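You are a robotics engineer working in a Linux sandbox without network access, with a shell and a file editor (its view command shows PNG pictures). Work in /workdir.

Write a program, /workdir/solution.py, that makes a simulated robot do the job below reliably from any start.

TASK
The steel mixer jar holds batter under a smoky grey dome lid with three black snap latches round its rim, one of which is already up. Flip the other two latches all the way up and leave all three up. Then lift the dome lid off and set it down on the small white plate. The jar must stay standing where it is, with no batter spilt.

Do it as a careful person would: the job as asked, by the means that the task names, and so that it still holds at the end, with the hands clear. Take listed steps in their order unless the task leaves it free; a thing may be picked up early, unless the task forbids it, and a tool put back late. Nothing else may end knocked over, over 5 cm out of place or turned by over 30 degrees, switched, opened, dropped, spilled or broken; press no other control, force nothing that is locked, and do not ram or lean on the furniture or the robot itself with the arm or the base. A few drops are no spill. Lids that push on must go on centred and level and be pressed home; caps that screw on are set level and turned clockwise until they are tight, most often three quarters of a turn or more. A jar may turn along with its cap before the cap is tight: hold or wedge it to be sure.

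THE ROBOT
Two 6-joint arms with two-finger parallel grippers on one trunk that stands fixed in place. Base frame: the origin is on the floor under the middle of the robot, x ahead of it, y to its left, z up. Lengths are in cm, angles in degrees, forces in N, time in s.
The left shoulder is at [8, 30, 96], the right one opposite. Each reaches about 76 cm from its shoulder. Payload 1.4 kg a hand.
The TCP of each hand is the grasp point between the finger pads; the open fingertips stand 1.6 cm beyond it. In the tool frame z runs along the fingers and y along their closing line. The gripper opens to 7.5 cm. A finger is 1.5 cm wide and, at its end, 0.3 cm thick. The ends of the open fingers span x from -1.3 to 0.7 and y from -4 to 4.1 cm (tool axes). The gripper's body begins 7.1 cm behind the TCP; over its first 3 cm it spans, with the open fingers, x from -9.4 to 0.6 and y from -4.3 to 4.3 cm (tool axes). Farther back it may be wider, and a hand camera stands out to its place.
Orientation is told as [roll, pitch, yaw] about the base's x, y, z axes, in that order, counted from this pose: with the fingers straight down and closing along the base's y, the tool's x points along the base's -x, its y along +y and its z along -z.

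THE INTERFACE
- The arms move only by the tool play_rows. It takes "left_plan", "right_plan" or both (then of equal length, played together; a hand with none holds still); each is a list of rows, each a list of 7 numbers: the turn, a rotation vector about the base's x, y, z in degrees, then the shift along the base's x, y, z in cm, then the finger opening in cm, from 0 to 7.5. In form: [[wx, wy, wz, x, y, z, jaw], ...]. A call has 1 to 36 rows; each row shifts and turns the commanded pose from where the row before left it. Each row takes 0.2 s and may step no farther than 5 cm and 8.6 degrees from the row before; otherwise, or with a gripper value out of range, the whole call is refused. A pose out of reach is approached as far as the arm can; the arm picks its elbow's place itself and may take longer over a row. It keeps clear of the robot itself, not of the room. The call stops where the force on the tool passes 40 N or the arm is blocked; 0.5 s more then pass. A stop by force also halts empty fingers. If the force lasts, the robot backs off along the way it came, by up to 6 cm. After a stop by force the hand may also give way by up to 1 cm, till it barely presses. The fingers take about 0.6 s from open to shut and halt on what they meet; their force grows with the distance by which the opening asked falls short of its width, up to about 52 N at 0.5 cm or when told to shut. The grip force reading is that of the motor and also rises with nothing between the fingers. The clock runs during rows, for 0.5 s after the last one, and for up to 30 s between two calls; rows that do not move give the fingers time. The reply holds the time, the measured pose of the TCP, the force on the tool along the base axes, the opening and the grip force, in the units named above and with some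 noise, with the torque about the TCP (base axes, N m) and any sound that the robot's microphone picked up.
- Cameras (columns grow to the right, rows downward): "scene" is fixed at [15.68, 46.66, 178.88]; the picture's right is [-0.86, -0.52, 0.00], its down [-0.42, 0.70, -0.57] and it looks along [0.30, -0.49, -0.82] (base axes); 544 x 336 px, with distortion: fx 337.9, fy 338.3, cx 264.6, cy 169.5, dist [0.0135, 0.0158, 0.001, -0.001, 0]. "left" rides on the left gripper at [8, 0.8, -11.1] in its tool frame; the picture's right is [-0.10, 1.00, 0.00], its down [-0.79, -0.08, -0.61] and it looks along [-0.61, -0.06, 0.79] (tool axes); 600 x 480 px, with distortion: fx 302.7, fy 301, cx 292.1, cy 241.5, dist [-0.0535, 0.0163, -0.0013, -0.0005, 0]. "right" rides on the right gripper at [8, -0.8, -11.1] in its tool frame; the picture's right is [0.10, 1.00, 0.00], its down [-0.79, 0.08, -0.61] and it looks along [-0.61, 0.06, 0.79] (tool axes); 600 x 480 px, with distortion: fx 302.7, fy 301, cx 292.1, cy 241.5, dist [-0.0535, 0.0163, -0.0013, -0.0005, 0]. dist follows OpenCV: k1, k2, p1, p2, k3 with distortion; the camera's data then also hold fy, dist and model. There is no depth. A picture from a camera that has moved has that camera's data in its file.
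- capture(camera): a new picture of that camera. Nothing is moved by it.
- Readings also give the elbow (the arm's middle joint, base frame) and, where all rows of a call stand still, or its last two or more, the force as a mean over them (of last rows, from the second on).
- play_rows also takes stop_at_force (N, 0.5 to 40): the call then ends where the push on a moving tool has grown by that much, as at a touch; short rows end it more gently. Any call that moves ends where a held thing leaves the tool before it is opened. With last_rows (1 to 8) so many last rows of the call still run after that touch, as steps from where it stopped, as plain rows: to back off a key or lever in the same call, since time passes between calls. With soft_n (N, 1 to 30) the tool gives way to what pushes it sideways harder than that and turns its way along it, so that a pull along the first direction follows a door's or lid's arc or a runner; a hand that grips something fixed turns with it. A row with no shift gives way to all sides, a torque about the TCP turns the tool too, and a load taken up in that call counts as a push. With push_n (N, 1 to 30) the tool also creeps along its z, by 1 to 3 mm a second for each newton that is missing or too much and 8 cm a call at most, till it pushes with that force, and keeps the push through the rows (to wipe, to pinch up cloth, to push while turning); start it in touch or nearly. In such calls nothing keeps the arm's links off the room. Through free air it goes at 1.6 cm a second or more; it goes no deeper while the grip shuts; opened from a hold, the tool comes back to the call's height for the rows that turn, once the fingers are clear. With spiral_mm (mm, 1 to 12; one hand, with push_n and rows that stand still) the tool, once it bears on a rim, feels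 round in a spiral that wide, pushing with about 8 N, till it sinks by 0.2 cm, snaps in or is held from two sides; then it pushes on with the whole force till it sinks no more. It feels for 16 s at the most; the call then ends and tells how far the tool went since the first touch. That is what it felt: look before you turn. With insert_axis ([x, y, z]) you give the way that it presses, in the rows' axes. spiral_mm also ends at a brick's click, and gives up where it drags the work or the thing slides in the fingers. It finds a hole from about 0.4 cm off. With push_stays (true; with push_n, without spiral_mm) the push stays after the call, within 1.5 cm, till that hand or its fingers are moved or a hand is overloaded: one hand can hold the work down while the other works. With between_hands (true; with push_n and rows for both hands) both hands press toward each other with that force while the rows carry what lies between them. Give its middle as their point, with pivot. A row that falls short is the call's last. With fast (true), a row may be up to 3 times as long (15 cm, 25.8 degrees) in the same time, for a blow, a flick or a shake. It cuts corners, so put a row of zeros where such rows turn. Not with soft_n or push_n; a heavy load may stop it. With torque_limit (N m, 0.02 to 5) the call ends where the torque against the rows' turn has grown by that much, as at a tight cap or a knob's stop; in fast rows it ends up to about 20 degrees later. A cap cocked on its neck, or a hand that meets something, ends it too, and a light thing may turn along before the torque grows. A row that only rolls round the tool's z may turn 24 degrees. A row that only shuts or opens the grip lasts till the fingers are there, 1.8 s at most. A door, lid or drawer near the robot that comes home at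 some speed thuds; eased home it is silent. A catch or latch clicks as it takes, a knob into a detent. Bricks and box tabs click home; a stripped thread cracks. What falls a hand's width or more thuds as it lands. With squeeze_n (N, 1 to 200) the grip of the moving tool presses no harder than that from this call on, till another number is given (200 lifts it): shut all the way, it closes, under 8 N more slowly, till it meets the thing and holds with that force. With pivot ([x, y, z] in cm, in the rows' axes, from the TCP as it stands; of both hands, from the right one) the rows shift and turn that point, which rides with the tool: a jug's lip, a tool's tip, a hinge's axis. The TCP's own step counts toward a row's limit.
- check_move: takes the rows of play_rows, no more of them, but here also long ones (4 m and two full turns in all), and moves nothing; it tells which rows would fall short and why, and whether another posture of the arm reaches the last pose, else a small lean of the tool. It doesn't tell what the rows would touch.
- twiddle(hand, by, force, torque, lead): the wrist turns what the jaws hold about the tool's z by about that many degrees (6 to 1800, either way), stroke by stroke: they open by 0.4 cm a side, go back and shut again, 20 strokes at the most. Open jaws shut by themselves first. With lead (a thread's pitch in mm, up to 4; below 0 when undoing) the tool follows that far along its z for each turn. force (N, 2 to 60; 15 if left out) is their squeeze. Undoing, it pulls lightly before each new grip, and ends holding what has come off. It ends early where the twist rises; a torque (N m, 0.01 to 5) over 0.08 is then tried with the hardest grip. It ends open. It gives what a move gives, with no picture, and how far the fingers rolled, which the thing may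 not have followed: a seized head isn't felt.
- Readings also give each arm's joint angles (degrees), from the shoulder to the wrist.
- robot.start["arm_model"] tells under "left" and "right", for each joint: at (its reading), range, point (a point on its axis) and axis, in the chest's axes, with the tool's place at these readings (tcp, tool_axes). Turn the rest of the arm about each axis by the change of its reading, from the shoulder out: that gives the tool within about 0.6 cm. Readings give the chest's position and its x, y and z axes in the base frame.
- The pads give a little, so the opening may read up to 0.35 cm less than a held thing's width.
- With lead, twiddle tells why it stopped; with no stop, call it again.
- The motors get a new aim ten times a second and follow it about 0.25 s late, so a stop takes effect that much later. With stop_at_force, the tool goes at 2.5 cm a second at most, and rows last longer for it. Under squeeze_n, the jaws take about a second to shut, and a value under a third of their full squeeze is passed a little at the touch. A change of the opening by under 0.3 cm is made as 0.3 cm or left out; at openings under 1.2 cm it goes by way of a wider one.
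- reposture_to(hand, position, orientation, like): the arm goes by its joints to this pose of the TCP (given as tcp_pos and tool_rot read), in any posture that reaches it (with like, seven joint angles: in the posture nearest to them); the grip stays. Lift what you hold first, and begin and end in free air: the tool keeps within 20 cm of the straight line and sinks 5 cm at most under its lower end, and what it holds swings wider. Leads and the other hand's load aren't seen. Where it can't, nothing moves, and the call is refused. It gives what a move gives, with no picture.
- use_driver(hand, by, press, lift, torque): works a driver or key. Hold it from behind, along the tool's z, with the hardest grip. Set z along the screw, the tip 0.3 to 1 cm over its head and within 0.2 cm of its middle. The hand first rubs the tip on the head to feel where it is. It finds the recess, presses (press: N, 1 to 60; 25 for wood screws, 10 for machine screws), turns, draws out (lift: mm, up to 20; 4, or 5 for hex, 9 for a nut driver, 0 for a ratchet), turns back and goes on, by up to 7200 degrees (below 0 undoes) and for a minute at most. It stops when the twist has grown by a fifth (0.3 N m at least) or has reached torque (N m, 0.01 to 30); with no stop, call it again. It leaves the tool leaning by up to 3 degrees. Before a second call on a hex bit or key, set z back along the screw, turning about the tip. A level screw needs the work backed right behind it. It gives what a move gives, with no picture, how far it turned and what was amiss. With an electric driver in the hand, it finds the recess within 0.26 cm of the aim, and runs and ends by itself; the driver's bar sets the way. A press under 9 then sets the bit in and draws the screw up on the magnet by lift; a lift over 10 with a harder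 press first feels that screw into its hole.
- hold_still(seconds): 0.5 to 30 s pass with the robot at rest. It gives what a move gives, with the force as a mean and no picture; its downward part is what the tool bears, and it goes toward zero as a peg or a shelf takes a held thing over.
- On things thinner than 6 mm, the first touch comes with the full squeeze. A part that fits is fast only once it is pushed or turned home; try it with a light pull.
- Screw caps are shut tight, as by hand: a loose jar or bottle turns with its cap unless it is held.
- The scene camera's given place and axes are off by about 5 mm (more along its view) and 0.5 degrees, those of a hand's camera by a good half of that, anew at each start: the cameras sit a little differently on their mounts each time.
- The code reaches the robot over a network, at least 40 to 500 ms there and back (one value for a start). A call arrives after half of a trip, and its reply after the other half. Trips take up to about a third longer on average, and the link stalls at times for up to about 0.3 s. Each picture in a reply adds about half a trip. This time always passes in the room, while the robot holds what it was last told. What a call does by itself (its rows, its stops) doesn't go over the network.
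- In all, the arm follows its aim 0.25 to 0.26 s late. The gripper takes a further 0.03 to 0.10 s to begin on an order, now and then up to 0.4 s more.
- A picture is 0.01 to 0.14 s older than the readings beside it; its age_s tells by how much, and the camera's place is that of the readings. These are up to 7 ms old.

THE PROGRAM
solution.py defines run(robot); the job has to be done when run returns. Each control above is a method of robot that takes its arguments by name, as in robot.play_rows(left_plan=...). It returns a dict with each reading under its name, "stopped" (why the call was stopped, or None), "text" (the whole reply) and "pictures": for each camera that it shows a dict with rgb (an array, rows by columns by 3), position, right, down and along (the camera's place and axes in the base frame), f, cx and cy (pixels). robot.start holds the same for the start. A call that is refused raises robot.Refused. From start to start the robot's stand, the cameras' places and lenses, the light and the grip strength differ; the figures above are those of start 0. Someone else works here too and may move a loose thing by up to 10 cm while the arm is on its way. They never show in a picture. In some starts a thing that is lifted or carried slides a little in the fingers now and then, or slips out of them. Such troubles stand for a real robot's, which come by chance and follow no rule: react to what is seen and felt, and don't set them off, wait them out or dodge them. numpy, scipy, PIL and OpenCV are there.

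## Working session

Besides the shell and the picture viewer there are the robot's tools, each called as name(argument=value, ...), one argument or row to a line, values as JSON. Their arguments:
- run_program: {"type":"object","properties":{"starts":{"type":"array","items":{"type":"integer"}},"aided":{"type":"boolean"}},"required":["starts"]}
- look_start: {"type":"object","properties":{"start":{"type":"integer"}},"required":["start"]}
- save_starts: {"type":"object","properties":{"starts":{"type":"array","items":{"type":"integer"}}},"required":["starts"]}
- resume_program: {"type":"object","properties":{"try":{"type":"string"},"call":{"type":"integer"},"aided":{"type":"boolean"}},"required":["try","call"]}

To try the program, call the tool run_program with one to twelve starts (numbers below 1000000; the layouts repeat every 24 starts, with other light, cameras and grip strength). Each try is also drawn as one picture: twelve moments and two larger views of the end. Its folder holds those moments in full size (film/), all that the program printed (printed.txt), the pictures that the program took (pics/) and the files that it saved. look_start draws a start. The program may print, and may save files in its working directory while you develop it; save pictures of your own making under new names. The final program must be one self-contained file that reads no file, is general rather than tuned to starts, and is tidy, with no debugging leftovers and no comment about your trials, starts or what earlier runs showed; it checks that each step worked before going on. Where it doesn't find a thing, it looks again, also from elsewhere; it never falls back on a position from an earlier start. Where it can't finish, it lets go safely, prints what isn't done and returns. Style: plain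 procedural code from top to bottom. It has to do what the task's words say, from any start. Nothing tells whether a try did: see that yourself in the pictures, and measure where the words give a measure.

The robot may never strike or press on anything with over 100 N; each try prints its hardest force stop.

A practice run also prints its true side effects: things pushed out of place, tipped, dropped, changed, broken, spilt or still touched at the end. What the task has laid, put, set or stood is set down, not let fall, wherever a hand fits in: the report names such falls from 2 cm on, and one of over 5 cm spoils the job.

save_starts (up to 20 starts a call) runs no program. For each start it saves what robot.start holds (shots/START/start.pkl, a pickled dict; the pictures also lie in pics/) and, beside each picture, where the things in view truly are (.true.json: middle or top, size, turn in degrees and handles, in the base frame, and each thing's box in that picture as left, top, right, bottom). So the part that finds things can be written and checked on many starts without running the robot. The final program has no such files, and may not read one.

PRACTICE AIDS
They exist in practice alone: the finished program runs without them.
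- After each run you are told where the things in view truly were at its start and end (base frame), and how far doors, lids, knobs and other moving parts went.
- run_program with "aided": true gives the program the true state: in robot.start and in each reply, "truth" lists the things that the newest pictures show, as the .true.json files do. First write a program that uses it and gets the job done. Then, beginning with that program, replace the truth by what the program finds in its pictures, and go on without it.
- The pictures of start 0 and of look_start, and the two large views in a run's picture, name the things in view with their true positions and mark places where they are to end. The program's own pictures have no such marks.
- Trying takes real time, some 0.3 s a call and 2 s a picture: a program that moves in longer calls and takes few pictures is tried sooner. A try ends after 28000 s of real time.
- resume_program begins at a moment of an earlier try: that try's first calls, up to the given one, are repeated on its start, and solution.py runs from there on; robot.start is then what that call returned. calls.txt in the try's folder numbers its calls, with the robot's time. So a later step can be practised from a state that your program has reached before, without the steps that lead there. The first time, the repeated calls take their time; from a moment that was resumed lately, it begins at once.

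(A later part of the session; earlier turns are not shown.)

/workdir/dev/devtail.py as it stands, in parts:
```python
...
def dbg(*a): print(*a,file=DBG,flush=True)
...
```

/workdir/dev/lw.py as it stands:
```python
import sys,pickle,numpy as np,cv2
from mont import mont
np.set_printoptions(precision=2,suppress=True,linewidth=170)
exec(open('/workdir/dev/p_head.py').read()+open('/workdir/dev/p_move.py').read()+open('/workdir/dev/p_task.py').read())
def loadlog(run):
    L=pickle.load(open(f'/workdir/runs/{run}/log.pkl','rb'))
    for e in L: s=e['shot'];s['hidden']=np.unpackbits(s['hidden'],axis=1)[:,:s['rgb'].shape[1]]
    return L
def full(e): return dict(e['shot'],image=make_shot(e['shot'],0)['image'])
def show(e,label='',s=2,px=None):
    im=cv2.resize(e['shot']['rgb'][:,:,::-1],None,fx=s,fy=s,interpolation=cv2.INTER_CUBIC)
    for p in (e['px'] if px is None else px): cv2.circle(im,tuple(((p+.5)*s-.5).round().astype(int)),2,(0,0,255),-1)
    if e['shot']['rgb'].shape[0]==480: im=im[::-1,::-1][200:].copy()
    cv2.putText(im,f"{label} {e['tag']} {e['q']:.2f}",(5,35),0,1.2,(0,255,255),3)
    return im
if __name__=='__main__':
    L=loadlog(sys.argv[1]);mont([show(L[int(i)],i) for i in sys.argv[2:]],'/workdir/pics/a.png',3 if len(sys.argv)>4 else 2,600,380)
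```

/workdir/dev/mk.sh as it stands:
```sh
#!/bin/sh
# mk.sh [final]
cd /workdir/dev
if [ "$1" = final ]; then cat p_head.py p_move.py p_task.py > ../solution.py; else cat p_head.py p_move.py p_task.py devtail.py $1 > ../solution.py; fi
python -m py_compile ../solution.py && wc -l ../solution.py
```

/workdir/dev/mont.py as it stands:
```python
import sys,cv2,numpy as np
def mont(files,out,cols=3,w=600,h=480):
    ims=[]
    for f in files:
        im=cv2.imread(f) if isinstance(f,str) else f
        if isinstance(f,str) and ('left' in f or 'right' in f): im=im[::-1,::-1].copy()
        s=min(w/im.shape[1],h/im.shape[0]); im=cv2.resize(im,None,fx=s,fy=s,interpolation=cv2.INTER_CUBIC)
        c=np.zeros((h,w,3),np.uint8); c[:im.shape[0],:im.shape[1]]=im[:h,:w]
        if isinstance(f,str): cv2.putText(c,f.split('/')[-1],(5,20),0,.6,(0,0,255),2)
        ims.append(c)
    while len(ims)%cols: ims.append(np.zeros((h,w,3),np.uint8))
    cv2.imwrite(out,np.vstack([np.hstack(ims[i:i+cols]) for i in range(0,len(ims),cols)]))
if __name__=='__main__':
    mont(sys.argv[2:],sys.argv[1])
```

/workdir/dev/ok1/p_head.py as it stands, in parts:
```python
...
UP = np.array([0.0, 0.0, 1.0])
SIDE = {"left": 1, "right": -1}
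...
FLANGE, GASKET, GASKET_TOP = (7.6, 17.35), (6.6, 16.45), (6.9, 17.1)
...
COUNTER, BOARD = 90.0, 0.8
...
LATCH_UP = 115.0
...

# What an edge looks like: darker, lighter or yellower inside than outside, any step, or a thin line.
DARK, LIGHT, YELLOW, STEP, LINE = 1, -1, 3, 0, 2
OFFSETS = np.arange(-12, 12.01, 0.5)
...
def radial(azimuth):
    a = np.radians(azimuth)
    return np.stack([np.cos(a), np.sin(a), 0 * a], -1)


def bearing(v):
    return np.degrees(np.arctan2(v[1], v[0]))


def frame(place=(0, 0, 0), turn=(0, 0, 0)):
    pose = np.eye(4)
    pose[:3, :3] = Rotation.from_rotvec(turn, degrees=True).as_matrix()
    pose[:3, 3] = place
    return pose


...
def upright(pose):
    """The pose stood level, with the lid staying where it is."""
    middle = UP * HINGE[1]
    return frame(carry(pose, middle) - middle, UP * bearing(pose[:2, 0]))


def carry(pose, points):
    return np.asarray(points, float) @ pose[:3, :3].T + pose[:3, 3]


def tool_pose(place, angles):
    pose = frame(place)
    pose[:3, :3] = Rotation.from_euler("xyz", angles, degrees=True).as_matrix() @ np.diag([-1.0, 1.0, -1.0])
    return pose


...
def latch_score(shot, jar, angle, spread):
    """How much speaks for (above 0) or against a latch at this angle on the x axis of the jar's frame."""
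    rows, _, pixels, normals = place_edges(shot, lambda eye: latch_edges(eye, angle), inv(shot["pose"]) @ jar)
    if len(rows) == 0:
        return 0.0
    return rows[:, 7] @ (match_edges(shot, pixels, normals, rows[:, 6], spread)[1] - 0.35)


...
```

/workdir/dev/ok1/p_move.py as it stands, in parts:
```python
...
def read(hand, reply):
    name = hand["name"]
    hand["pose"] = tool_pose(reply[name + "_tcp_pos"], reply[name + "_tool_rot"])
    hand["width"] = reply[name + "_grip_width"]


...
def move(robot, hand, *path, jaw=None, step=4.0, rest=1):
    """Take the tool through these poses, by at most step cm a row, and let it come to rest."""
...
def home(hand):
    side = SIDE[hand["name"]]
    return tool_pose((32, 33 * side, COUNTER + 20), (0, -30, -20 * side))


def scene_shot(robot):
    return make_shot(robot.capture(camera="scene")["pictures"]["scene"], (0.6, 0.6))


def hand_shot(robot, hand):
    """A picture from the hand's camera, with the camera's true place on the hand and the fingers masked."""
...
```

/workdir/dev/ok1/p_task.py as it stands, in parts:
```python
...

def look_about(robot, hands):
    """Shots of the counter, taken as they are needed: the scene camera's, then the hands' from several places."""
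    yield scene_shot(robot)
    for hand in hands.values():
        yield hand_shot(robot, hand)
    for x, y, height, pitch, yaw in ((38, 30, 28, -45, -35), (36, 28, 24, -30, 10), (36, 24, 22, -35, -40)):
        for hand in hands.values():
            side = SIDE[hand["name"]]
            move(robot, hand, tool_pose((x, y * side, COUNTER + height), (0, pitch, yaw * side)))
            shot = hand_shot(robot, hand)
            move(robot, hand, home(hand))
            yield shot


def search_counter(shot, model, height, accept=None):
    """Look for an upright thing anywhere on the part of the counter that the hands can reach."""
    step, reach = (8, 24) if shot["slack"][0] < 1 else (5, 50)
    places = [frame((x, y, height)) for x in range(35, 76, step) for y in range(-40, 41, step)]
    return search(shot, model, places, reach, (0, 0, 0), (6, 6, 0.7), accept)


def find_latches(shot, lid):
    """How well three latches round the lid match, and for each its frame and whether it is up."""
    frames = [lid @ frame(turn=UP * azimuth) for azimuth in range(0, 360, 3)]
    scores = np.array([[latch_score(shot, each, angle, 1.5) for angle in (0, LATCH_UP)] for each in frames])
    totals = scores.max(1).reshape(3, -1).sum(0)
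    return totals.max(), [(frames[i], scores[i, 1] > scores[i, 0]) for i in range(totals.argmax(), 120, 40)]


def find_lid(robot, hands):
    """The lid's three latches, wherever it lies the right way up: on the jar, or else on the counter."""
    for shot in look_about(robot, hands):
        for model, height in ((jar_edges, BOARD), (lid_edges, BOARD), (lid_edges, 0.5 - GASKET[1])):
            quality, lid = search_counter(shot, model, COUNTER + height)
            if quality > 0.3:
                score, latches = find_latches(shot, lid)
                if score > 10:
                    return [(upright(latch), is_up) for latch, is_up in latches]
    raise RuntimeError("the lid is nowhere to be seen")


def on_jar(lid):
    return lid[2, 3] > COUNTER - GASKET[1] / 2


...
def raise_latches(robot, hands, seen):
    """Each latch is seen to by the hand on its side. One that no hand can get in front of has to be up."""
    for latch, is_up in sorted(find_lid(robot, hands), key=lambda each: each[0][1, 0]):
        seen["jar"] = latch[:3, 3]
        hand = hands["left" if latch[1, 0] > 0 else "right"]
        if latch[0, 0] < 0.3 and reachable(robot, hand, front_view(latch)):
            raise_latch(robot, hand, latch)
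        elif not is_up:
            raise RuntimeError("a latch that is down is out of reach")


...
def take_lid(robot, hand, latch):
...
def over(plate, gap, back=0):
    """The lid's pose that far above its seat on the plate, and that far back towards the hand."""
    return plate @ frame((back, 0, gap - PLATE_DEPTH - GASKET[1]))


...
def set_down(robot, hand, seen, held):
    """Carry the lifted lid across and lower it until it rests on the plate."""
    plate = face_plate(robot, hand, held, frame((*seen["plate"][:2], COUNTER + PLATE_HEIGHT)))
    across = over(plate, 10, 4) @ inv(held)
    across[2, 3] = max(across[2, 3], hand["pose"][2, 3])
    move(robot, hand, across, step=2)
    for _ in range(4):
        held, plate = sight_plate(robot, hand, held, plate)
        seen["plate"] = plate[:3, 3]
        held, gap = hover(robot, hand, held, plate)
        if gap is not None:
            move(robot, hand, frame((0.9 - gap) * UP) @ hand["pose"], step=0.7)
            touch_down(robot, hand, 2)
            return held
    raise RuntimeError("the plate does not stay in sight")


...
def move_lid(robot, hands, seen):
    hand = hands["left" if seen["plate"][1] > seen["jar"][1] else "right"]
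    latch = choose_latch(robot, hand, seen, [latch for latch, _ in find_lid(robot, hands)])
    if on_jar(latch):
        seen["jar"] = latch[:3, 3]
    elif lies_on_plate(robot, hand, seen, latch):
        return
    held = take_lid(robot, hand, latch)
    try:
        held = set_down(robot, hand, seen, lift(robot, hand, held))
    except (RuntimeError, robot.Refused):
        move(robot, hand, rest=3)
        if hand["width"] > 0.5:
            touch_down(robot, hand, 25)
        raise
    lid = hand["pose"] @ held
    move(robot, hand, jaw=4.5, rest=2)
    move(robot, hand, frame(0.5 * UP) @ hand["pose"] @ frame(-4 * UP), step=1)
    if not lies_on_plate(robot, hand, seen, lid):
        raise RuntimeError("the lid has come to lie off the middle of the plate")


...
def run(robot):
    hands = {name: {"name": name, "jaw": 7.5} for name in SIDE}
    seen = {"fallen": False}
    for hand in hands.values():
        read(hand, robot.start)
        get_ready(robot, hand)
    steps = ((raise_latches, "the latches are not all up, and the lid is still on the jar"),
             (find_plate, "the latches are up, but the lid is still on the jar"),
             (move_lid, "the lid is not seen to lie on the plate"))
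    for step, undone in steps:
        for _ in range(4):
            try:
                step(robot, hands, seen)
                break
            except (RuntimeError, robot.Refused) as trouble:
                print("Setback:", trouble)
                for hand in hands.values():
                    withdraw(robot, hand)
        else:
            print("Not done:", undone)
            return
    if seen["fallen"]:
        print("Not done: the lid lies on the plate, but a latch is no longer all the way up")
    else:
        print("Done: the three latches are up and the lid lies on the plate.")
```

View /workdir/pics/a.png

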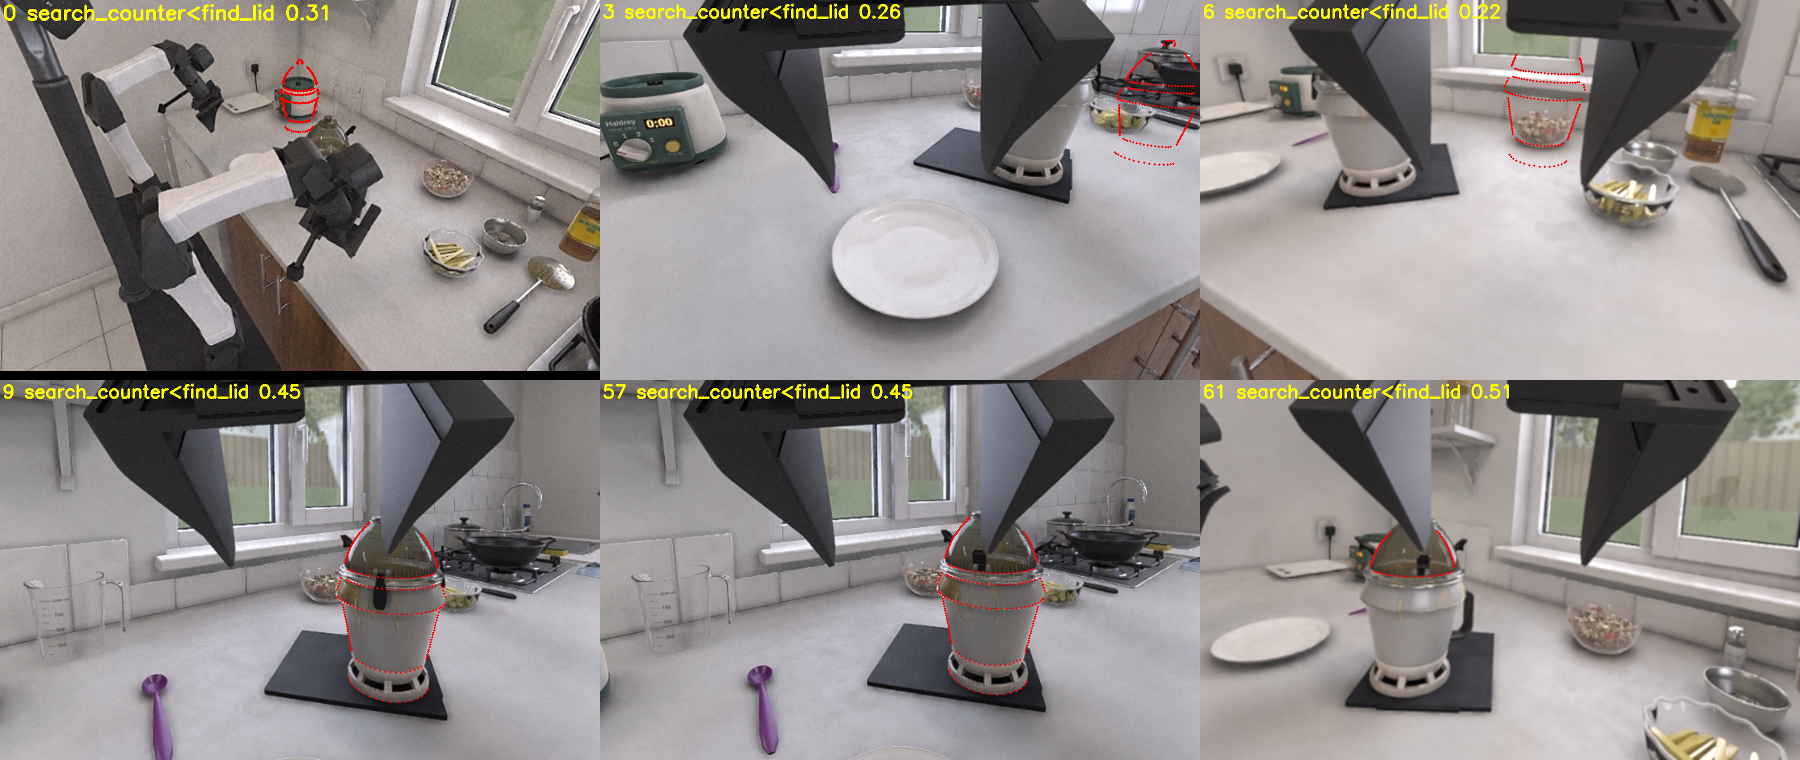

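```bash
cd /workdir/dev; grep -E 'check_hold|lift|take_lid' ../runs/019_start106/dbg.txt | cut -c1-140 | sed -n '16,34p'; grep -h '=> check_hold' ../runs/019_*/dbg.txt | sed 's/.*(array(\[\([^]]*\)\]).*/\1/' | python -c "
import sys,numpy as np
a=np.array([[float(x) for x in l.split(',')] for l in sys.stdin]);print(a.min(0),a.max(0))"
```

```text
[49] follow<take_lid <lambda> q 0.46 at [ 55.48  -4.37 110.71] az 120 tilt 3.4
  #106 lift<move_lid l 147.0 4 [51.34, 3.11, 110.63] [2.1, -56.7, -62.5] F [-5.0, 0.8, -7.0] w 2.02  
  #107 lift<move_lid l 148.6 4 [51.36, 3.17, 110.7] [1.3, -55.4, -61.9] F [-4.9, 2.6, -7.5] w 2.02  ['heard: pop']
  #108 lift<move_lid l 150.1 4 [50.96, 3.32, 112.66] [1.4, -55.8, -61.9] F [-5.8, 2.3, -6.1] w 2.02  
  #109 lift<move_lid l 151.6 4 [50.96, 3.3, 113.52] [1.2, -55.8, -61.7] F [-6.7, 3.0, -5.7] w 2.02  
[50] check_hold<lift lifted_lid_edges q 0.45 at [ 55.14  -4.08 113.45] az 120 tilt 1.7
[51] check_hold<lift lifted_lid_edges q 0.44 at [ 55.29  -4.29 113.25] az 120 tilt 2.2
=> check_hold (array([ 7.67,  0.02, 18.59]), array([159.38,  -0.37, -82.23]))
[52] lift<move_lid body_edges q 0.46 at [ 55.72  -4.55 110.58] az 120 tilt 3.0
[53] check_hold<sight_plate lifted_lid_edges q 0.25 at [ 40.42  24.97 103.21] az 156 tilt 0.9
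[54] check_hold<sight_plate lifted_lid_edges q 0.56 at [ 40.43  24.67 102.29] az 154 tilt 8.8
=> check_hold (array([ 7.75,  0.  , 18.54]), array([153.36,   0.82, -94.13]))
[56] check_hold<hover lifted_lid_edges q 0.53 at [ 44.26  21.56 101.5 ] az 155 tilt 3.0
[57] check_hold<hover lifted_lid_edges q 0.53 at [ 44.33  21.42 101.61] az 154 tilt 3.9
=> check_hold (array([ 7.73,  0.  , 18.54]), array([153.5 ,   0.56, -93.93]))
[59] check_hold<hover lifted_lid_edges q 0.54 at [ 44.04  21.35 101.08] az 155 tilt 2.4
[60] check_hold<hover lifted_lid_edges q 0.56 at [ 43.93  21.42 101.21] az 155 tilt 3.6
=> check_hold (array([ 7.73,  0.  , 18.55]), array([153.64,   0.59, -93.73]))
[62] check_hold<hover lifted_lid_edges q 0.55 at [43.81 21.19 97.79] az 154 tilt 2.7
[ 7.08 -0.03 18.54] [ 7.76  0.03 19.38]
```

```bash
cd /workdir/dev; cat > slid.py <<'E'
import sys,re,glob,numpy as np
from scipy.spatial.transform import Rotation as R
for d in sorted(sum((glob.glob(f'/workdir/runs/{a}_*') for a in sys.argv[1:]),[])):
    o=[]
    for l in open(d+'/dbg.txt'):
        if l.startswith('=> check_hold'):
            v=[float(x) for x in re.findall(r'-?\d+\.\d*',l)];m=R.from_rotvec(v[3:],degrees=True).as_matrix()
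            o.append(f'{np.degrees(np.arccos(-m[2,2])):.0f}/{v[0]:.1f},{v[2]:.1f}')
    print(d.split('/')[-1],*o)
E
python slid.py 018 019; python lw.py 019_start106 50 54 62
```

```text
018_start10 55/7.6,18.7 54/7.7,18.7 54/7.7,18.7 54/7.7,18.7
018_start2 56/7.4,18.9 60/7.3,18.9 60/7.3,18.9 60/7.2,18.9 59/7.2,18.9
018_start23 55/7.6,18.7 56/7.5,18.7 57/7.5,18.7 57/7.5,18.7
018_start24 59/7.5,18.7 59/7.5,18.7 58/7.5,18.7 58/7.6,18.7 59/7.5,18.6 58/7.6,18.7
018_start3 61/7.4,19.0 61/7.4,19.0 61/7.4,19.0 61/7.4,19.0
018_start6 61/7.5,18.9 61/7.4,18.9 63/7.3,18.9 63/7.2,18.9 63/7.2,18.9 63/7.3,18.9
019_start100 55/7.4,19.0 55/7.4,19.0 54/7.5,19.0 54/7.5,19.0
019_start101 55/7.5,18.8 55/7.5,18.8 55/7.5,18.7 54/7.5,18.7 54/7.5,18.7 54/7.5,18.7 54/7.5,18.8
019_start102 63/7.1,19.4 62/7.1,19.4 62/7.1,19.4 62/7.1,19.4 62/7.2,19.4
019_start103 55/7.5,18.8 54/7.6,18.8 58/7.7,18.8 57/7.7,18.8 58/7.7,18.8 58/7.7,18.8
019_start104 54/7.7,18.7 56/7.6,18.7 56/7.6,18.7 56/7.6,18.7 56/7.6,18.7
019_start105 61/7.6,18.9 61/7.6,18.9 62/7.6,18.9 62/7.6,18.9 63/7.5,18.9 63/7.6,18.9
019_start106 55/7.7,18.6 63/7.8,18.5 63/7.7,18.5 63/7.7,18.6 63/7.8,18.6
019_start107 56/7.5,18.8 58/7.7,18.8 59/7.6,18.8 58/7.7,18.8 58/7.7,18.8
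019_start108 55/7.7,18.7 55/7.7,18.6 55/7.7,18.6 54/7.7,18.6 54/7.7,18.6
019_start109 55/7.5,18.9 55/7.5,18.9 55/7.6,18.9 55/7.6,18.9
```

View /workdir/pics/a.png

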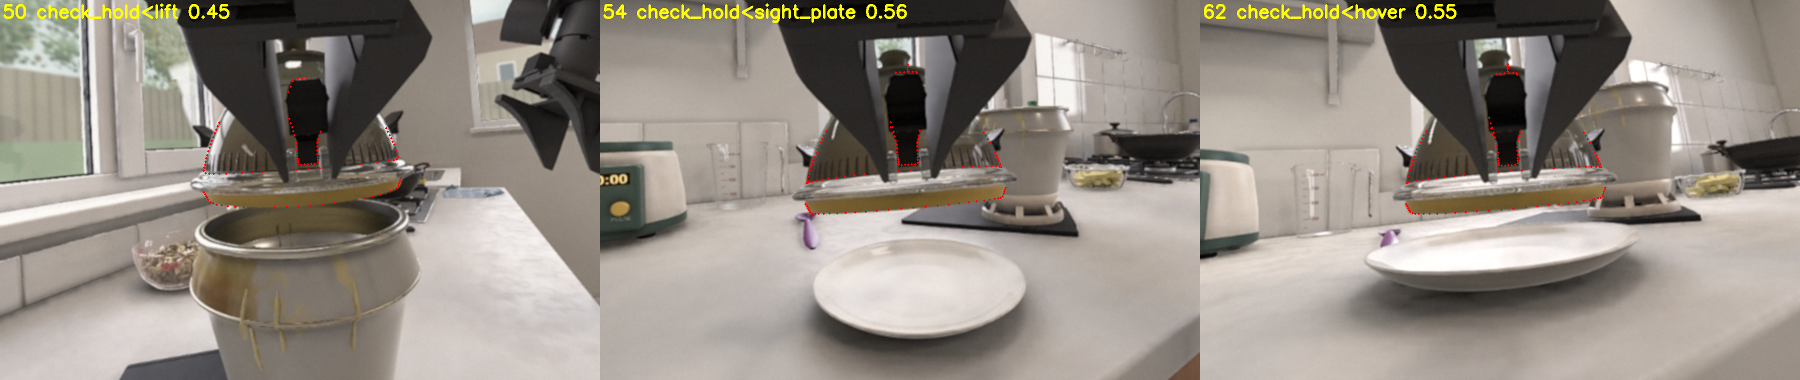

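```bash
cd /workdir/dev; python - <<'E'
t=open('p_task.py').read()
a=t.index('def look_about');b=t.index('def search_counter')
t=t[:a]+'''def look_about(robot, hands):
    """Shots of the counter, taken as they are needed: first with the hands at home, then with each hand in turn
    stooping out of the scene camera's way or looking from some other place."""
    yield scene_shot(robot)
    for hand in hands.values():
        yield hand_shot(robot, hand)
    for x, y, height, pitch, yaw in LOOKOUTS:
        for hand in hands.values():
            side = SIDE[hand["name"]]
            move(robot, hand, tool_pose((x, y * side, COUNTER + height), (0, pitch, yaw * side)))
            shots = scene_shot(robot), hand_shot(robot, hand)
            move(robot, hand, home(hand))
            yield from shots


'''+t[b:]
a=t.index('def find_latches');b=t.index('def on_jar')
t=t[:a]+'''def find_latches(shot, lid):
    """How well three latches round the lid match, and for each its frame and whether it is plainly down."""
    frames = [lid @ frame(turn=UP * azimuth) for azimuth in range(0, 360, 3)]
    scores = np.array([[latch_score(shot, each, angle, 2) for angle in (0, LATCH_UP)] for each in frames])
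    totals = scores.max(1).reshape(3, -1).sum(0)
    return totals.max(), [(upright(frames[i]), scores[i, 0] > max(scores[i, 1], 0) + 4)
                          for i in range(totals.argmax(), 120, 40)]


def find_lid(robot, hands, seen):
    """The lid's three latches, wherever it lies the right way up: on the jar or, once lifted, on the counter."""
    cases = [(jar_edges, BOARD), (lid_edges, BOARD)] + [(lid_edges, 0.5 - GASKET[1])] * seen["lifted"]
    for shot in look_about(robot, hands):
        for model, height in cases:
            quality, lid = search_counter(shot, model, COUNTER + height)
            if quality > 0.3:
                score, latches = find_latches(shot, lid)
                if score > (8 if model is jar_edges and quality > 0.4 else 13):
                    return latches
    raise RuntimeError("the lid is nowhere to be seen")


'''+t[b:]
t=t.replace('''    for latch, is_up in sorted(find_lid(robot, hands), key''','''    for latch, is_down in sorted(find_lid(robot, hands, seen), key''')
t=t.replace("elif not is_up:","elif is_down:")
t=t.replace("for latch, _ in find_lid(robot, hands)]","for latch, _ in find_lid(robot, hands, seen)]")
t=t.replace('''    held = take_lid(robot, hand, latch)
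''','''    held = take_lid(robot, hand, latch)
    seen["lifted"] = True
''')
t=t.replace('seen = {"fallen": False}','seen = {"lifted": False, "fallen": False}')
open('p_task.py','w').write(t)
h=open('p_head.py').read()
h=h.replace('''
# What an edge looks like''','''# Places for the left hand to look from, as (x, y, height above the counter, pitch, yaw).
LOOKOUTS = [(26, 34, 9, 0, 0), (37, 30, 27, -60, -45), (36, 28, 24, -30, 10), (36, 22, 26, -45, -55)]

# What an edge looks like''')
open('p_head.py','w').write(h)
E
cat > e19.py <<'E'
# latch-triple scores: true jar vs false candidates
from lw import *
import glob
def fl(shot,lid,sp):
    frames = [lid @ frame(turn=UP * azimuth) for azimuth in range(0, 360, 3)]
    scores = np.array([[latch_score(shot, each, angle, sp) for angle in (0, LATCH_UP)] for each in frames])
    totals = scores.max(1).reshape(3, -1).sum(0)
    i=totals.argmax();az=(bearing(frames[i][:2,0])+60)%120-60
    j=[k for k in range(i,120,40) if frames[k][0,0]>.5][0]
    return f'{totals.max():.1f}({az:.0f};{scores[j,0]:.0f},{scores[j,1]:.0f})'
for d in sorted(glob.glob('/workdir/runs/01[89]_*'))[int(sys.argv[1])::2]:
    run=d.split('/')[-1];L=loadlog(run);o=[]
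    for i,e in enumerate(L):
        if e['tag'].endswith('<find_lid') and e['q']>.3:
            s=full(e);p=carry(e['jar'],UP*18.9);ok=abs(p[0]-58)<7 and abs(p[1]+1)<6 and abs(p[2]-109)<5
            o.append(('T' if ok else 'F')+f"{e['q']:.2f} "+fl(s,e['jar'],2))
    print(run[9:],' | '.join(o))
E
export OMP_NUM_THREADS=1; python e19.py 0 > /tmp/a0 & python e19.py 1 > /tmp/a1; wait; cat /tmp/a0 /tmp/a1
```

```text
10 T0.51 37.6(-0;0,16) | T0.51 35.4(0;1,17)
23 T0.46 23.5(-3;-6,12) | T0.44 27.4(-0;-2,13)
3 T0.55 37.3(0;0,15) | T0.54 27.7(-3;3,13)
100 T0.51 33.0(0;-0,14) | T0.49 26.8(0;-1,14)
102 T0.54 38.0(-3;-1,13) | T0.52 28.3(-3;1,13)
104 F0.31 -3.6(-12;-10,-10) | F0.38 -1.7(-3;5,-6) | F0.47 0.8(-33;-3,3) | F0.40 -1.0(33;0,0) | F0.42 4.2(-16;0,-5) | F0.31 -2.2(-2;0,0) | T0.45 20.0(-1;-0,5) | F0.31 -2.6(-39;-5,-9) | F0.37 4.7(-12;2,-7) | F0.42 5.9(9;2,-2) | F0.32 1.9(55;0,0) | F0.36 3.3(-42;0,0) | F0.38 5.1(-15;1,-5) | F0.31 -2.7(-13;0,0) | T0.45 11.6(-2;0,4) | T0.63 5.0(-2;0,2) | F0.38 -3.2(-29;0,0) | T0.43 9.9(-2;0,6) | T0.51 13.7(2;0,-1)
106 T0.46 37.2(-3;-1,13) | T0.44 27.9(-0;1,14)
108 T0.51 34.7(0;1,14) | T0.49 29.0(-0;1,14)
2 T0.51 37.0(-0;-0,16) | T0.50 27.7(-3;3,12)
24 T0.57 38.4(-0;1,13) | T0.53 25.5(-0;1,11)
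6 T0.52 30.2(0;-4,15) | T0.51 22.2(-3;-3,15)
101 T0.56 38.4(-0;0,13) | T0.56 26.8(-3;1,12)
103 T0.51 39.4(-3;-4,14) | T0.48 27.8(0;-1,16)
105 T0.52 39.8(-0;-1,16) | T0.53 32.4(-0;-0,17)
107 T0.50 30.5(-3;-3,13) | T0.47 25.5(-3;-2,14)
109 T0.40 30.9(0;3,15) | T0.40 29.0(-0;3,16)
```

```bash
cd /workdir/dev; python - <<'E'
t=open('p_task.py').read()
t=t.replace('''    across = over(plate, 10, 4) @ inv(held)
    across[2, 3] = max(across[2, 3], hand["pose"][2, 3])
    move(robot, hand, across, step=2)
''','''    here, across = hand["pose"], over(plate, 10, 4) @ inv(held)
    across[2, 3] = max(across[2, 3], here[2, 3] + 2)
    move(robot, hand, frame((across - here)[:3, 3] * (0.12, 0.12, 1)) @ here, across, step=2)
''')
open('p_task.py','w').write(t)
E
cat > f1.py <<'E'

# ======== fault injection: wrong beliefs about where the jar and the plate are
_rng=np.random.default_rng()
_fl=find_lid;_n=[0]
def find_lid(robot,hands,seen):
    r=_fl(robot,hands,seen);_n[0]+=1
    if _n[0]==1 or (seen.get('plate') is not None and not seen.get('x')):
        if seen.get('plate') is not None: seen['x']=1
        d=radial(_rng.uniform(0,360))*_rng.uniform(5,8);dbg('=> INJECT jar',d)
        r=[(frame(d)@l,u) for l,u in r]
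    return r
_fp=find_plate
def find_plate(robot,hands,seen):
    _fp(robot,hands,seen);d=radial(_rng.uniform(0,360))*_rng.uniform(7,10);dbg('=> INJECT plate',d);seen['plate']=seen['plate']+d
E
./mk.sh f1.py
```

```text
973 ../solution.py
```

run_program(
  starts=[104,3,10,23],
  aided=true,
)

```text
start 104: the program ran to its end; ended at 362 s after 167 calls; force stops 0; side effects: none; picture: runs/020_start104/film.png
truly, at the start (base frame, cm): back lid clamp middle [51.7, -5.9, 107.8], turned to -0.0 degrees (shut 0.0, open 115.0); right lid clamp middle [51.8, 8.0, 107.8], turned to -0.0 degrees (shut 0.0, open 115.0); mixer jar middle [57.4, 0.7, 99.4], turned -13.0 degrees; side plate middle [44.0, 27.0, 91.0], turned -90.0 degrees; dome lid middle [56.0, 1.0, 111.7], turned -13.0 degrees; lid stopper middle [56.3, 0.9, 117.1], turned -13.0 degrees; purple spoon middle [69.9, 32.2, 90.7], turned -6.0 degrees; potato stick middle [64.0, -37.5, 93.3], turned 58.0 degrees; black board middle [62.0, 1.9, 90.4], turned -50.0 degrees; potato stick middle [65.6, -42.3, 92.2], turned -17.0 degrees; potato stick middle [66.1, -40.5, 92.9], turned -2.0 degrees; potato stick middle [66.7, -43.5, 92.5], turned -5.0 degrees; potato stick middle [66.3, -41.3, 91.9], turned -15.0 degrees
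truly, at the end (base frame, cm): back lid clamp middle [45.2, 18.0, 95.5], turned to 114.3 degrees (shut 0.0, open 115.0); right lid clamp middle [36.8, 30.1, 94.7], turned to 114.1 degrees (shut 0.0, open 115.0); mixer jar middle [57.4, 0.7, 99.4], turned -13.0 degrees; lid stopper middle [44.6, 26.9, 101.1], turned 23.0 degrees; dome lid middle [44.7, 26.6, 95.6], turned 23.0 degrees; side plate middle [44.0, 27.0, 91.0], turned -90.0 degrees; front lid clamp middle [51.8, 31.6, 95.4], turned to 113.2 degrees (shut 0.0, open 115.0); potato stick middle [64.0, -37.5, 93.3], turned 58.0 degrees; potato stick middle [66.1, -40.5, 92.9], turned -2.0 degrees; potato stick middle [65.6, -42.3, 92.2], turned -17.0 degrees; potato stick middle [66.9, -38.3, 92.3], turned -23.0 degrees; potato stick middle [66.9, -39.2, 92.1], turned -20.0 degrees; potato stick middle [66.3, -41.3, 91.9], turned -15.0 degrees; scalloped glass bowl middle [67.0, -39.5, 92.6], turned -90.0 degrees; potato stick middle [67.6, -36.8, 92.0], turned -22.0 degrees; potato stick middle [66.7, -43.5, 92.5], turned -5.0 degrees
truly, parts that move: back lid clamp turns from 0 (shut) to 115 (open) degrees: -0 at the start, -0 to 115 on the way, 114.3 at the end; right lid clamp turns from 0 (shut) to 115 (open) degrees: -0 at the start, -0 to 115 on the way, 114.1 at the end; front lid clamp turns from 0 (shut) to 115 (open) degrees: 114.8 at the start, 113.2 to 114.8 on the way, 113.2 at the end
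Setback: a latch is down while the lid is loose
Done: the three latches are up and the lid lies on the plate.

start 3: the program ran to its end; ended at 307 s after 179 calls; force stops 0; side effects: none; picture: runs/020_start3/film.png
truly, at the start (base frame, cm): back lid clamp middle [56.7, -5.9, 107.8], turned to -0.0 degrees (shut 0.0, open 115.0); right lid clamp middle [56.8, 8.0, 107.8], turned to -0.0 degrees (shut 0.0, open 115.0); mixer jar middle [62.4, 0.7, 99.4], turned -13.0 degrees; side plate middle [49.0, 27.0, 91.0], turned -90.0 degrees; right pot cupboard door middle [38.9, -32.4, 51.0], turned to 0.0 degrees (shut 0.0, open 108.0); potato stick middle [69.0, -37.5, 93.3], turned 58.0 degrees; potato stick middle [71.1, -40.5, 92.9], turned -2.0 degrees; potato stick middle [70.6, -42.3, 92.2], turned -17.0 degrees; left pot cupboard door middle [38.9, 12.4, 51.0], turned to 0.0 degrees (shut 0.0, open 108.0); scalloped glass bowl middle [72.0, -39.5, 92.6], turned -90.0 degrees; potato stick middle [71.7, -43.5, 92.5], turned -5.0 degrees; potato stick middle [74.1, -38.2, 92.3], turned -21.0 degrees
truly, at the end (base frame, cm): back lid clamp middle [49.8, 18.1, 95.3], turned to 113.9 degrees (shut 0.0, open 115.0); right lid clamp middle [42.0, 30.7, 94.7], turned to 113.7 degrees (shut 0.0, open 115.0); mixer jar middle [62.4, 0.7, 99.4], turned -15.0 degrees; lid stopper middle [49.6, 27.0, 101.1], turned 19.0 degrees; dome lid middle [49.7, 26.8, 95.6], turned 19.0 degrees; side plate middle [49.0, 27.0, 91.0], turned -90.0 degrees; front lid clamp middle [57.1, 31.3, 95.5], turned to 112.8 degrees (shut 0.0, open 115.0); potato stick middle [69.0, -37.5, 93.3], turned 58.0 degrees; potato stick middle [71.1, -40.5,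 92.9], turned -2.0 degrees; potato stick middle [70.6, -42.3, 92.2], turned -17.0 degrees; potato stick middle [71.9, -38.3, 92.3], turned -23.0 degrees; potato stick middle [71.9, -39.2, 92.1], turned -20.0 degrees; potato stick middle [71.3, -41.3, 91.9], turned -15.0 degrees; scalloped glass bowl middle [72.0, -39.5, 92.6], turned -90.0 degrees; potato stick middle [71.7, -43.5, 92.5], turned -5.0 degrees; potato stick middle [72.5, -40.5, 92.1], turned -19.0 degrees
truly, parts that move: back lid clamp turns from 0 (shut) to 115 (open) degrees: -0 at the start, -0 to 115 on the way, 113.9 at the end; right lid clamp turns from 0 (shut) to 115 (open) degrees: -0 at the start, -0 to 115 on the way, 113.7 at the end; right pot cupboard door turns from 0 (shut) to 108 (open) degrees: 0 at the start, 0 to 0 on the way, 0 at the end; left pot cupboard door turns from 0 (shut) to 108 (open) degrees: 0 at the start, 0 to 0 on the way, 0 at the end; front lid clamp turns from 0 (shut) to 115 (open) degrees: 114.8 at the start, 112.8 to 114.8 on the way, 112.8 at the end; pulse key slides from 0 (shut) to 4 (open) mm: -0 at the start, -0 to -0 on the way, -0 at the end; speed knob turns from 0 (shut) to 120 (open) degrees: 0 at the start, 0 to 0 on the way, 0 at the end
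Setback: a latch is down while the lid is loose
Setback: a latch is not where it was seen
Setback: the left hand does not get to its grip
Done: the three latches are up and the lid lies on the plate.

start 10: the program ran to its end; ended at 228 s after 151 calls; force stops 0; side effects: none; picture: runs/020_start10/film.png
truly, at the start (base frame, cm): back lid clamp middle [51.7, -10.9, 107.8], turned to -0.0 degrees (shut 0.0, open 115.0); right lid clamp middle [51.8, 3.0, 107.8], turned to -0.0 degrees (shut 0.0, open 115.0); mixer jar middle [57.4, -4.3, 99.4], turned -13.0 degrees; side plate middle [44.0, 22.0, 91.0], turned -90.0 degrees; potato stick middle [64.0, -42.5, 93.3], turned 58.0 degrees; potato stick middle [65.6, -47.3, 92.2], turned -17.0 degrees; potato stick middle [66.1, -45.5, 92.9], turned -2.0 degrees; purple spoon middle [69.9, 27.2, 90.7], turned -6.0 degrees; dome lid middle [56.0, -4.0, 111.7], turned -13.0 degrees; potato stick middle [66.7, -48.5, 92.5], turned -5.0 degrees; potato stick middle [66.9, -43.3, 92.3], turned -23.0 degrees; potato stick middle [66.9, -44.2, 92.1], turned -20.0 degrees; scalloped glass bowl middle [67.0, -44.5, 92.6], turned -90.0 degrees; potato stick middle [67.5, -45.5, 92.1], turned -19.0 degrees; lid stopper middle [56.3, -4.1, 117.1], turned -13.0 degrees
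truly, at the end (base frame, cm): back lid clamp middle [45.0, 13.1, 95.4], turned to 114.1 degrees (shut 0.0, open 115.0); right lid clamp middle [36.6, 25.2, 94.8], turned to 114.3 degrees (shut 0.0, open 115.0); mixer jar middle [57.2, -4.3, 99.4], turned -12.0 degrees; lid stopper middle [44.5, 21.9, 101.1], turned 22.0 degrees; dome lid middle [44.5, 21.7, 95.6], turned 22.0 degrees; side plate middle [44.0, 22.0, 91.0], turned -90.0 degrees; front lid clamp middle [51.7, 26.7, 95.3], turned to 113.6 degrees (shut 0.0, open 115.0); potato stick middle [64.0, -42.5, 93.3], turned 58.0 degrees; potato stick middle [66.1, -45.5, 92.9], turned -2.0 degrees; potato stick middle [66.9, -43.3, 92.3], turned -23.0 degrees; potato stick middle [66.9, -44.2, 92.1], turned -20.0 degrees; potato stick middle [67.6, -41.8, 92.0], turned -22.0 degrees; potato stick middle [65.6, -47.3, 92.2], turned -17.0 degrees; scalloped glass bowl middle [67.0, -44.5, 92.6], turned -90.0 degrees; potato stick middle [66.3, -46.3, 91.9], turned -15.0 degrees; potato stick middle [67.5, -45.5, 92.1], turned -19.0 degrees
truly, parts that move: back lid clamp turns from 0 (shut) to 115 (open) degrees: -0 at the start, -0 to 115 on the way, 114.1 at the end; right lid clamp turns from 0 (shut) to 115 (open) degrees: -0 at the start, -0 to 115 on the way, 114.3 at the end; front lid clamp turns from 0 (shut) to 115 (open) degrees: 114.8 at the start, 113.6 to 114.8 on the way, 113.6 at the end
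Setback: a latch is down while the lid is loose
Setback: a latch is not where it was seen
Done: the three latches are up and the lid lies on the plate.

start 23: the program ran to its end; ended at 248 s after 146 calls; force stops 0; side effects: none; picture: runs/020_start23/film.png
truly, at the start (base frame, cm): back lid clamp middle [51.7, -5.9, 107.8], turned to -0.0 degrees (shut 0.0, open 115.0); right lid clamp middle [51.8, 8.0, 107.8], turned to -0.0 degrees (shut 0.0, open 115.0); mixer jar middle [57.4, 0.7, 99.4], turned -13.0 degrees; side plate middle [44.0, 27.0, 91.0], turned -90.0 degrees; dome lid middle [56.0, 1.0, 111.7], turned -13.0 degrees; lid stopper middle [56.3, 0.9, 117.1], turned -13.0 degrees; potato stick middle [64.0, -37.5, 93.3], turned 58.0 degrees; purple spoon middle [69.9, 32.2, 90.7], turned -6.0 degrees; potato stick middle [65.6, -42.3, 92.2], turned -17.0 degrees; potato stick middle [66.1, -40.5, 92.9], turned -2.0 degrees; potato stick middle [66.7, -43.5, 92.5], turned -5.0 degrees; potato stick middle [66.3, -41.3, 91.9], turned -15.0 degrees; black board middle [62.0, 1.9, 90.4], turned -50.0 degrees; potato stick middle [66.9, -39.2, 92.1], turned -20.0 degrees; potato stick middle [66.9, -38.3, 92.3], turned -23.0 degrees; scalloped glass bowl middle [67.0, -39.5, 92.6], turned -90.0 degrees
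truly, at the end (base frame, cm): back lid clamp middle [44.9, 18.3, 95.2], turned to 114.2 degrees (shut 0.0, open 115.0); right lid clamp middle [36.6, 30.5, 94.8], turned to 114.1 degrees (shut 0.0, open 115.0); mixer jar middle [57.3, 0.7, 99.4], turned -14.0 degrees; lid stopper middle [44.5, 27.0, 101.1], turned 22.0 degrees; dome lid middle [44.5, 26.9, 95.6], turned 22.0 degrees; side plate middle [44.0, 27.0, 91.0], turned -90.0 degrees; front lid clamp middle [51.7, 31.8, 95.4], turned to 113.5 degrees (shut 0.0, open 115.0); potato stick middle [64.0, -37.5, 93.3], turned 58.0 degrees; potato stick middle [66.1, -40.5, 92.9], turned -2.0 degrees; potato stick middle [65.6, -42.3, 92.2], turned -17.0 degrees; potato stick middle [66.9, -38.3, 92.3], turned -23.0 degrees; potato stick middle [66.9, -39.2, 92.1], turned -20.0 degrees; potato stick middle [66.3, -41.3, 91.9], turned -15.0 degrees; scalloped glass bowl middle [67.0, -39.5, 92.6], turned -90.0 degrees; potato stick middle [67.6, -36.8, 92.0], turned -22.0 degrees; potato stick middle [66.7, -43.5, 92.5], turned -5.0 degrees
truly, parts that move: back lid clamp turns from 0 (shut) to 115 (open) degrees: -0 at the start, -0 to 115 on the way, 114.2 at the end; right lid clamp turns from 0 (shut) to 115 (open) degrees: -0 at the start, -0 to 115 on the way, 114.1 at the end; front lid clamp turns from 0 (shut) to 115 (open) degrees: 114.8 at the start, 113.5 to 114.8 on the way, 113.5 at the end
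Setback: a latch is down while the lid is loose
Done: the three latches are up and the lid lies on the plate.
```

```bash
cd /workdir/dev; for s in 104 3 10 23; do echo "== $s"; grep -E 'INJECT|inspect|sight_plate<set|measure' ../runs/020_start$s/dbg.txt | grep -v '#' | grep -A6 INJECT | grep -v '^--' | cut -c1-105 | grep -v '<lambda>' | head -14; done | sed 's/inspect<[a-z_]*//' | head -40; echo; grep -E '#.*(line_up|take_lid)' ../runs/020_start3/dbg.txt | cut -c1-150 | sed -n '5,16p'; grep -h 'short' ../runs/020_*/dbg.txt | grep -v check_move | cut -c1-220 | head -5
```

```text
== 104
=> INJECT jar [-3.64  4.48  0.  ]
[11]  jar_edges q 0.41 at [ 56.53   0.3  107.29] az -129 tilt 3.1
=> measure_latch (12.7, (6, 0))
=> inspect ('jar_edges', 0)
[27]  jar_edges q 0.4 at [ 56.74   0.34 107.46] az -124 tilt 1.9
=> measure_latch (6.4, (0, 115))
=> INJECT plate [2.11 8.68 0.  ]
=> INJECT jar [-0.54  6.37  0.  ]
[77]  jar_edges q 0.31 at [ 55.32   4.41 109.27] az 120 tilt 3.8
[78]  lid_edges q 0.37 at [ 53.51   3.41 108.46] az 118 tilt 5.1
=> measure_latch (6.7, (6, 105))
=> inspect ('jar_edges', 105)
[90] sight_plate<set_down plate_edges q 0.46 at [43.97 27.66 90.56] az 156 tilt 4.7
== 3
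=> INJECT jar [-5.49  2.64  0.  ]
[1]  jar_edges q 0.48 at [ 60.51   1.3  111.02] az -126 tilt 2.6
=> measure_latch (11.6, (6, 0))
=> inspect ('jar_edges', 0)
[17]  jar_edges q 0.5 at [ 60.55   0.6  111.03] az -121 tilt 3.2
=> measure_latch (9.3, (-2, 115))
=> INJECT plate [3.75 6.04 0.  ]
=> INJECT jar [-6.29  3.79  0.  ]
[48]  jar_edges q 0.26 at [ 57.35   5.28 110.08] az 119 tilt 2.4
[49]  lid_edges q 0.36 at [ 58.94   7.59 110.87] az 121 tilt 4.8
=> measure_latch (5.9, (-6, 115))
[51]  jar_edges q 0.51 at [ 61.14   1.01 110.92] az 117 tilt 1.6
=> measure_latch (9.9, (4, 115))
== 10
=> INJECT jar [ 3.51 -4.1   0.  ]
[1]  jar_edges q 0.47 at [ 56.07  -4.69 111.17] az -116 tilt 3.5
=> measure_latch (14.4, (-8, 0))
=> inspect ('jar_edges', 0)
[16]  jar_edges q 0.49 at [ 55.73  -5.17 111.76] az -124 tilt 4.2
=> measure_latch (11.2, (0, 115))
=> INJECT plate [ 5.34 -8.44  0.  ]
=> INJECT jar [0.66 6.02 0.  ]
[45]  jar_edges q 0.26 at [ 54.21   2.99 111.09] az 118 tilt 1.2
[46]  lid_edges q 0.36 at [ 53.75   0.73 109.52] az 116 tilt 4.7
=> measure_latch (3.7, (16, 110))

  #107 inspect<take_lid l 192.7 8 [52.0, 19.78, 113.8] [1.1, -59.6, -63.3] F [-6.1, -0.6, -5.4] w 7.51  
  #112 take_lid<move_lid l 198.2 5 [54.17, 12.27, 113.56] [-3.4, -62.4, -56.6] F [-1.8, 0.4, -0.6] w 4.21  
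  #114 take_lid<move_lid l 201.2 4 [55.38, 10.59, 112.68] [-2.9, -63.9, -56.5] F [0.9, 0.3, 1.8] w 4.21  
  #116 take_lid<move_lid l 204.0 3 [55.78, 9.3, 111.71] [-3.1, -64.3, -56.5] F [0.4, 0.2, 1.3] w 4.21  
  #118 take_lid<move_lid l 206.7 3 [56.06, 8.64, 110.53] [-5.9, -63.3, -54.1] F [-6.6, 1.9, -2.5] w 4.21  
  #120 line_up<take_lid l 209.2 2 [56.15, 8.6, 110.68] [-5.2, -63.5, -54.7] F [-1.1, 2.3, 0.3] w 4.21  
  #122 line_up<take_lid l 211.8 2 [56.15, 8.6, 110.72] [-4.6, -64.1, -55.3] F [4.2, 1.9, 4.0] w 4.21  
  #124 line_up<take_lid l 214.4 2 [56.13, 8.61, 110.72] [-4.6, -64.1, -55.3] F [-4.2, 2.5, -2.9] w 4.21  
  #126 line_up<take_lid l 216.9 2 [56.38, 8.43, 111.81] [-1.1, -65.5, -58.8] F [-2.0, 0.2, -0.7] w 4.21  
  #132 inspect<take_lid l 229.7 8 [51.85, 19.61, 113.45] [1.0, -59.6, -62.9] F [-8.2, -0.2, -6.8] w 7.51  
  #137 take_lid<move_lid l 235.2 5 [54.41, 12.11, 113.92] [-2.9, -62.9, -56.8] F [1.2, 0.8, 1.6] w 4.21  
  #139 take_lid<move_lid l 238.2 4 [55.29, 10.45, 112.28] [-4.1, -63.5, -55.5] F [2.1, 0.3, 2.6] w 4.21  
  #103 withdraw l 183.3 6 [43.51, 27.17, 116.56] [0.1, -59.5, -62.2] F [-1.4, -3.1, -3.0] w 7.51  ['left hand out of reach, approached as far as the arm can: row 5 (row 5: joint 4 at its end (1 is at the shoulder); short
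```

```bash
cd /workdir/dev; grep -E 'take_lid|line_up' ../runs/020_start3/dbg.txt | grep '^\[' | cut -c1-110 | sed -n '4,18p'; grep -E '#(111|113|115|117|119|121|123|125|127) ' ../runs/020_start3/dbg.txt | cut -c1-200 | sed -n '1p;5p;9p'; grep -A3 -E '^\[(48|49|50)\]' ../runs/020_start3/dbg.txt | grep -E '=>' ; grep -h 'out of reach' ../runs/020_*/dbg.txt | cut -c1-330;  python lw.py 020_start3 48 49 55 57 58 60
```

```text
[31] follow<line_up <lambda> q 0.49 at [ 59.98   1.37 110.99] az 120 tilt 3.2
[32] follow<line_up <lambda> q 0.49 at [ 59.97   1.35 111.01] az 120 tilt 3.2
[48] inspect<take_lid jar_edges q 0.26 at [ 57.35   5.28 110.08] az 119 tilt 2.4
[49] inspect<take_lid lid_edges q 0.36 at [ 58.94   7.59 110.87] az 121 tilt 4.8
[51] inspect<take_lid jar_edges q 0.51 at [ 61.14   1.01 110.92] az 117 tilt 1.6
[52] inspect<take_lid <lambda> q 0.54 at [ 61.14   1.01 110.93] az 121 tilt 1.5
[53] follow<take_lid <lambda> q 0.53 at [ 60.7    1.12 111.19] az 121 tilt 3.2
[54] follow<take_lid <lambda> q 0.53 at [ 60.6    1.09 111.17] az 121 tilt 3.4
[55] follow<take_lid <lambda> q 0.51 at [ 60.55   1.07 111.12] az 120 tilt 3.5
[56] follow<line_up <lambda> q 0.52 at [ 60.51   1.13 111.14] az 120 tilt 3.7
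[57] follow<line_up <lambda> q 0.52 at [ 60.48   1.2  111.21] az 120 tilt 4.0
[58] follow<line_up <lambda> q 0.52 at [ 60.52   1.12 111.25] az 120 tilt 3.8
[59] follow<line_up <lambda> q 0.5 at [ 60.5    1.11 111.26] az 120 tilt 3.7
[60] follow<line_up <lambda> q 0.5 at [ 60.47   1.08 111.23] az 120 tilt 3.7
[62] inspect<take_lid jar_edges q 0.5 at [ 61.16   1.04 110.94] az 117 tilt 1.7
  #111 check_move every row is in reach
  #119 capture left |rig 115.0|bac 114.7|fro 114.2|mix [62.4, 0.7, 99.4] -14.0 0|dom [60.9, 1.0, 111.7] -15.0 0|sid [49.0, 27.0, 91.0] -90.0 0
  #127 capture left |rig 114.9|bac 114.6|fro 114.1|mix [62.4, 0.7, 99.4] -14.0 0|dom [60.9, 1.0, 111.7] -15.0 0|sid [49.0, 27.0, 91.0] -90.0 0
=> measure_latch (5.9, (-6, 115))
=> find_latches (np.float64(29.0), [(117, False), (-123, False), (-3, False)])
  #103 withdraw l 183.3 6 [43.51, 27.17, 116.56] [0.1, -59.5, -62.2] F [-1.4, -3.1, -3.0] w 7.51  ['left hand out of reach, approached as far as the arm can: row 5 (row 5: joint 4 at its end (1 is at the shoulder); short by 1.5 cm and 1.0 degrees)']
```

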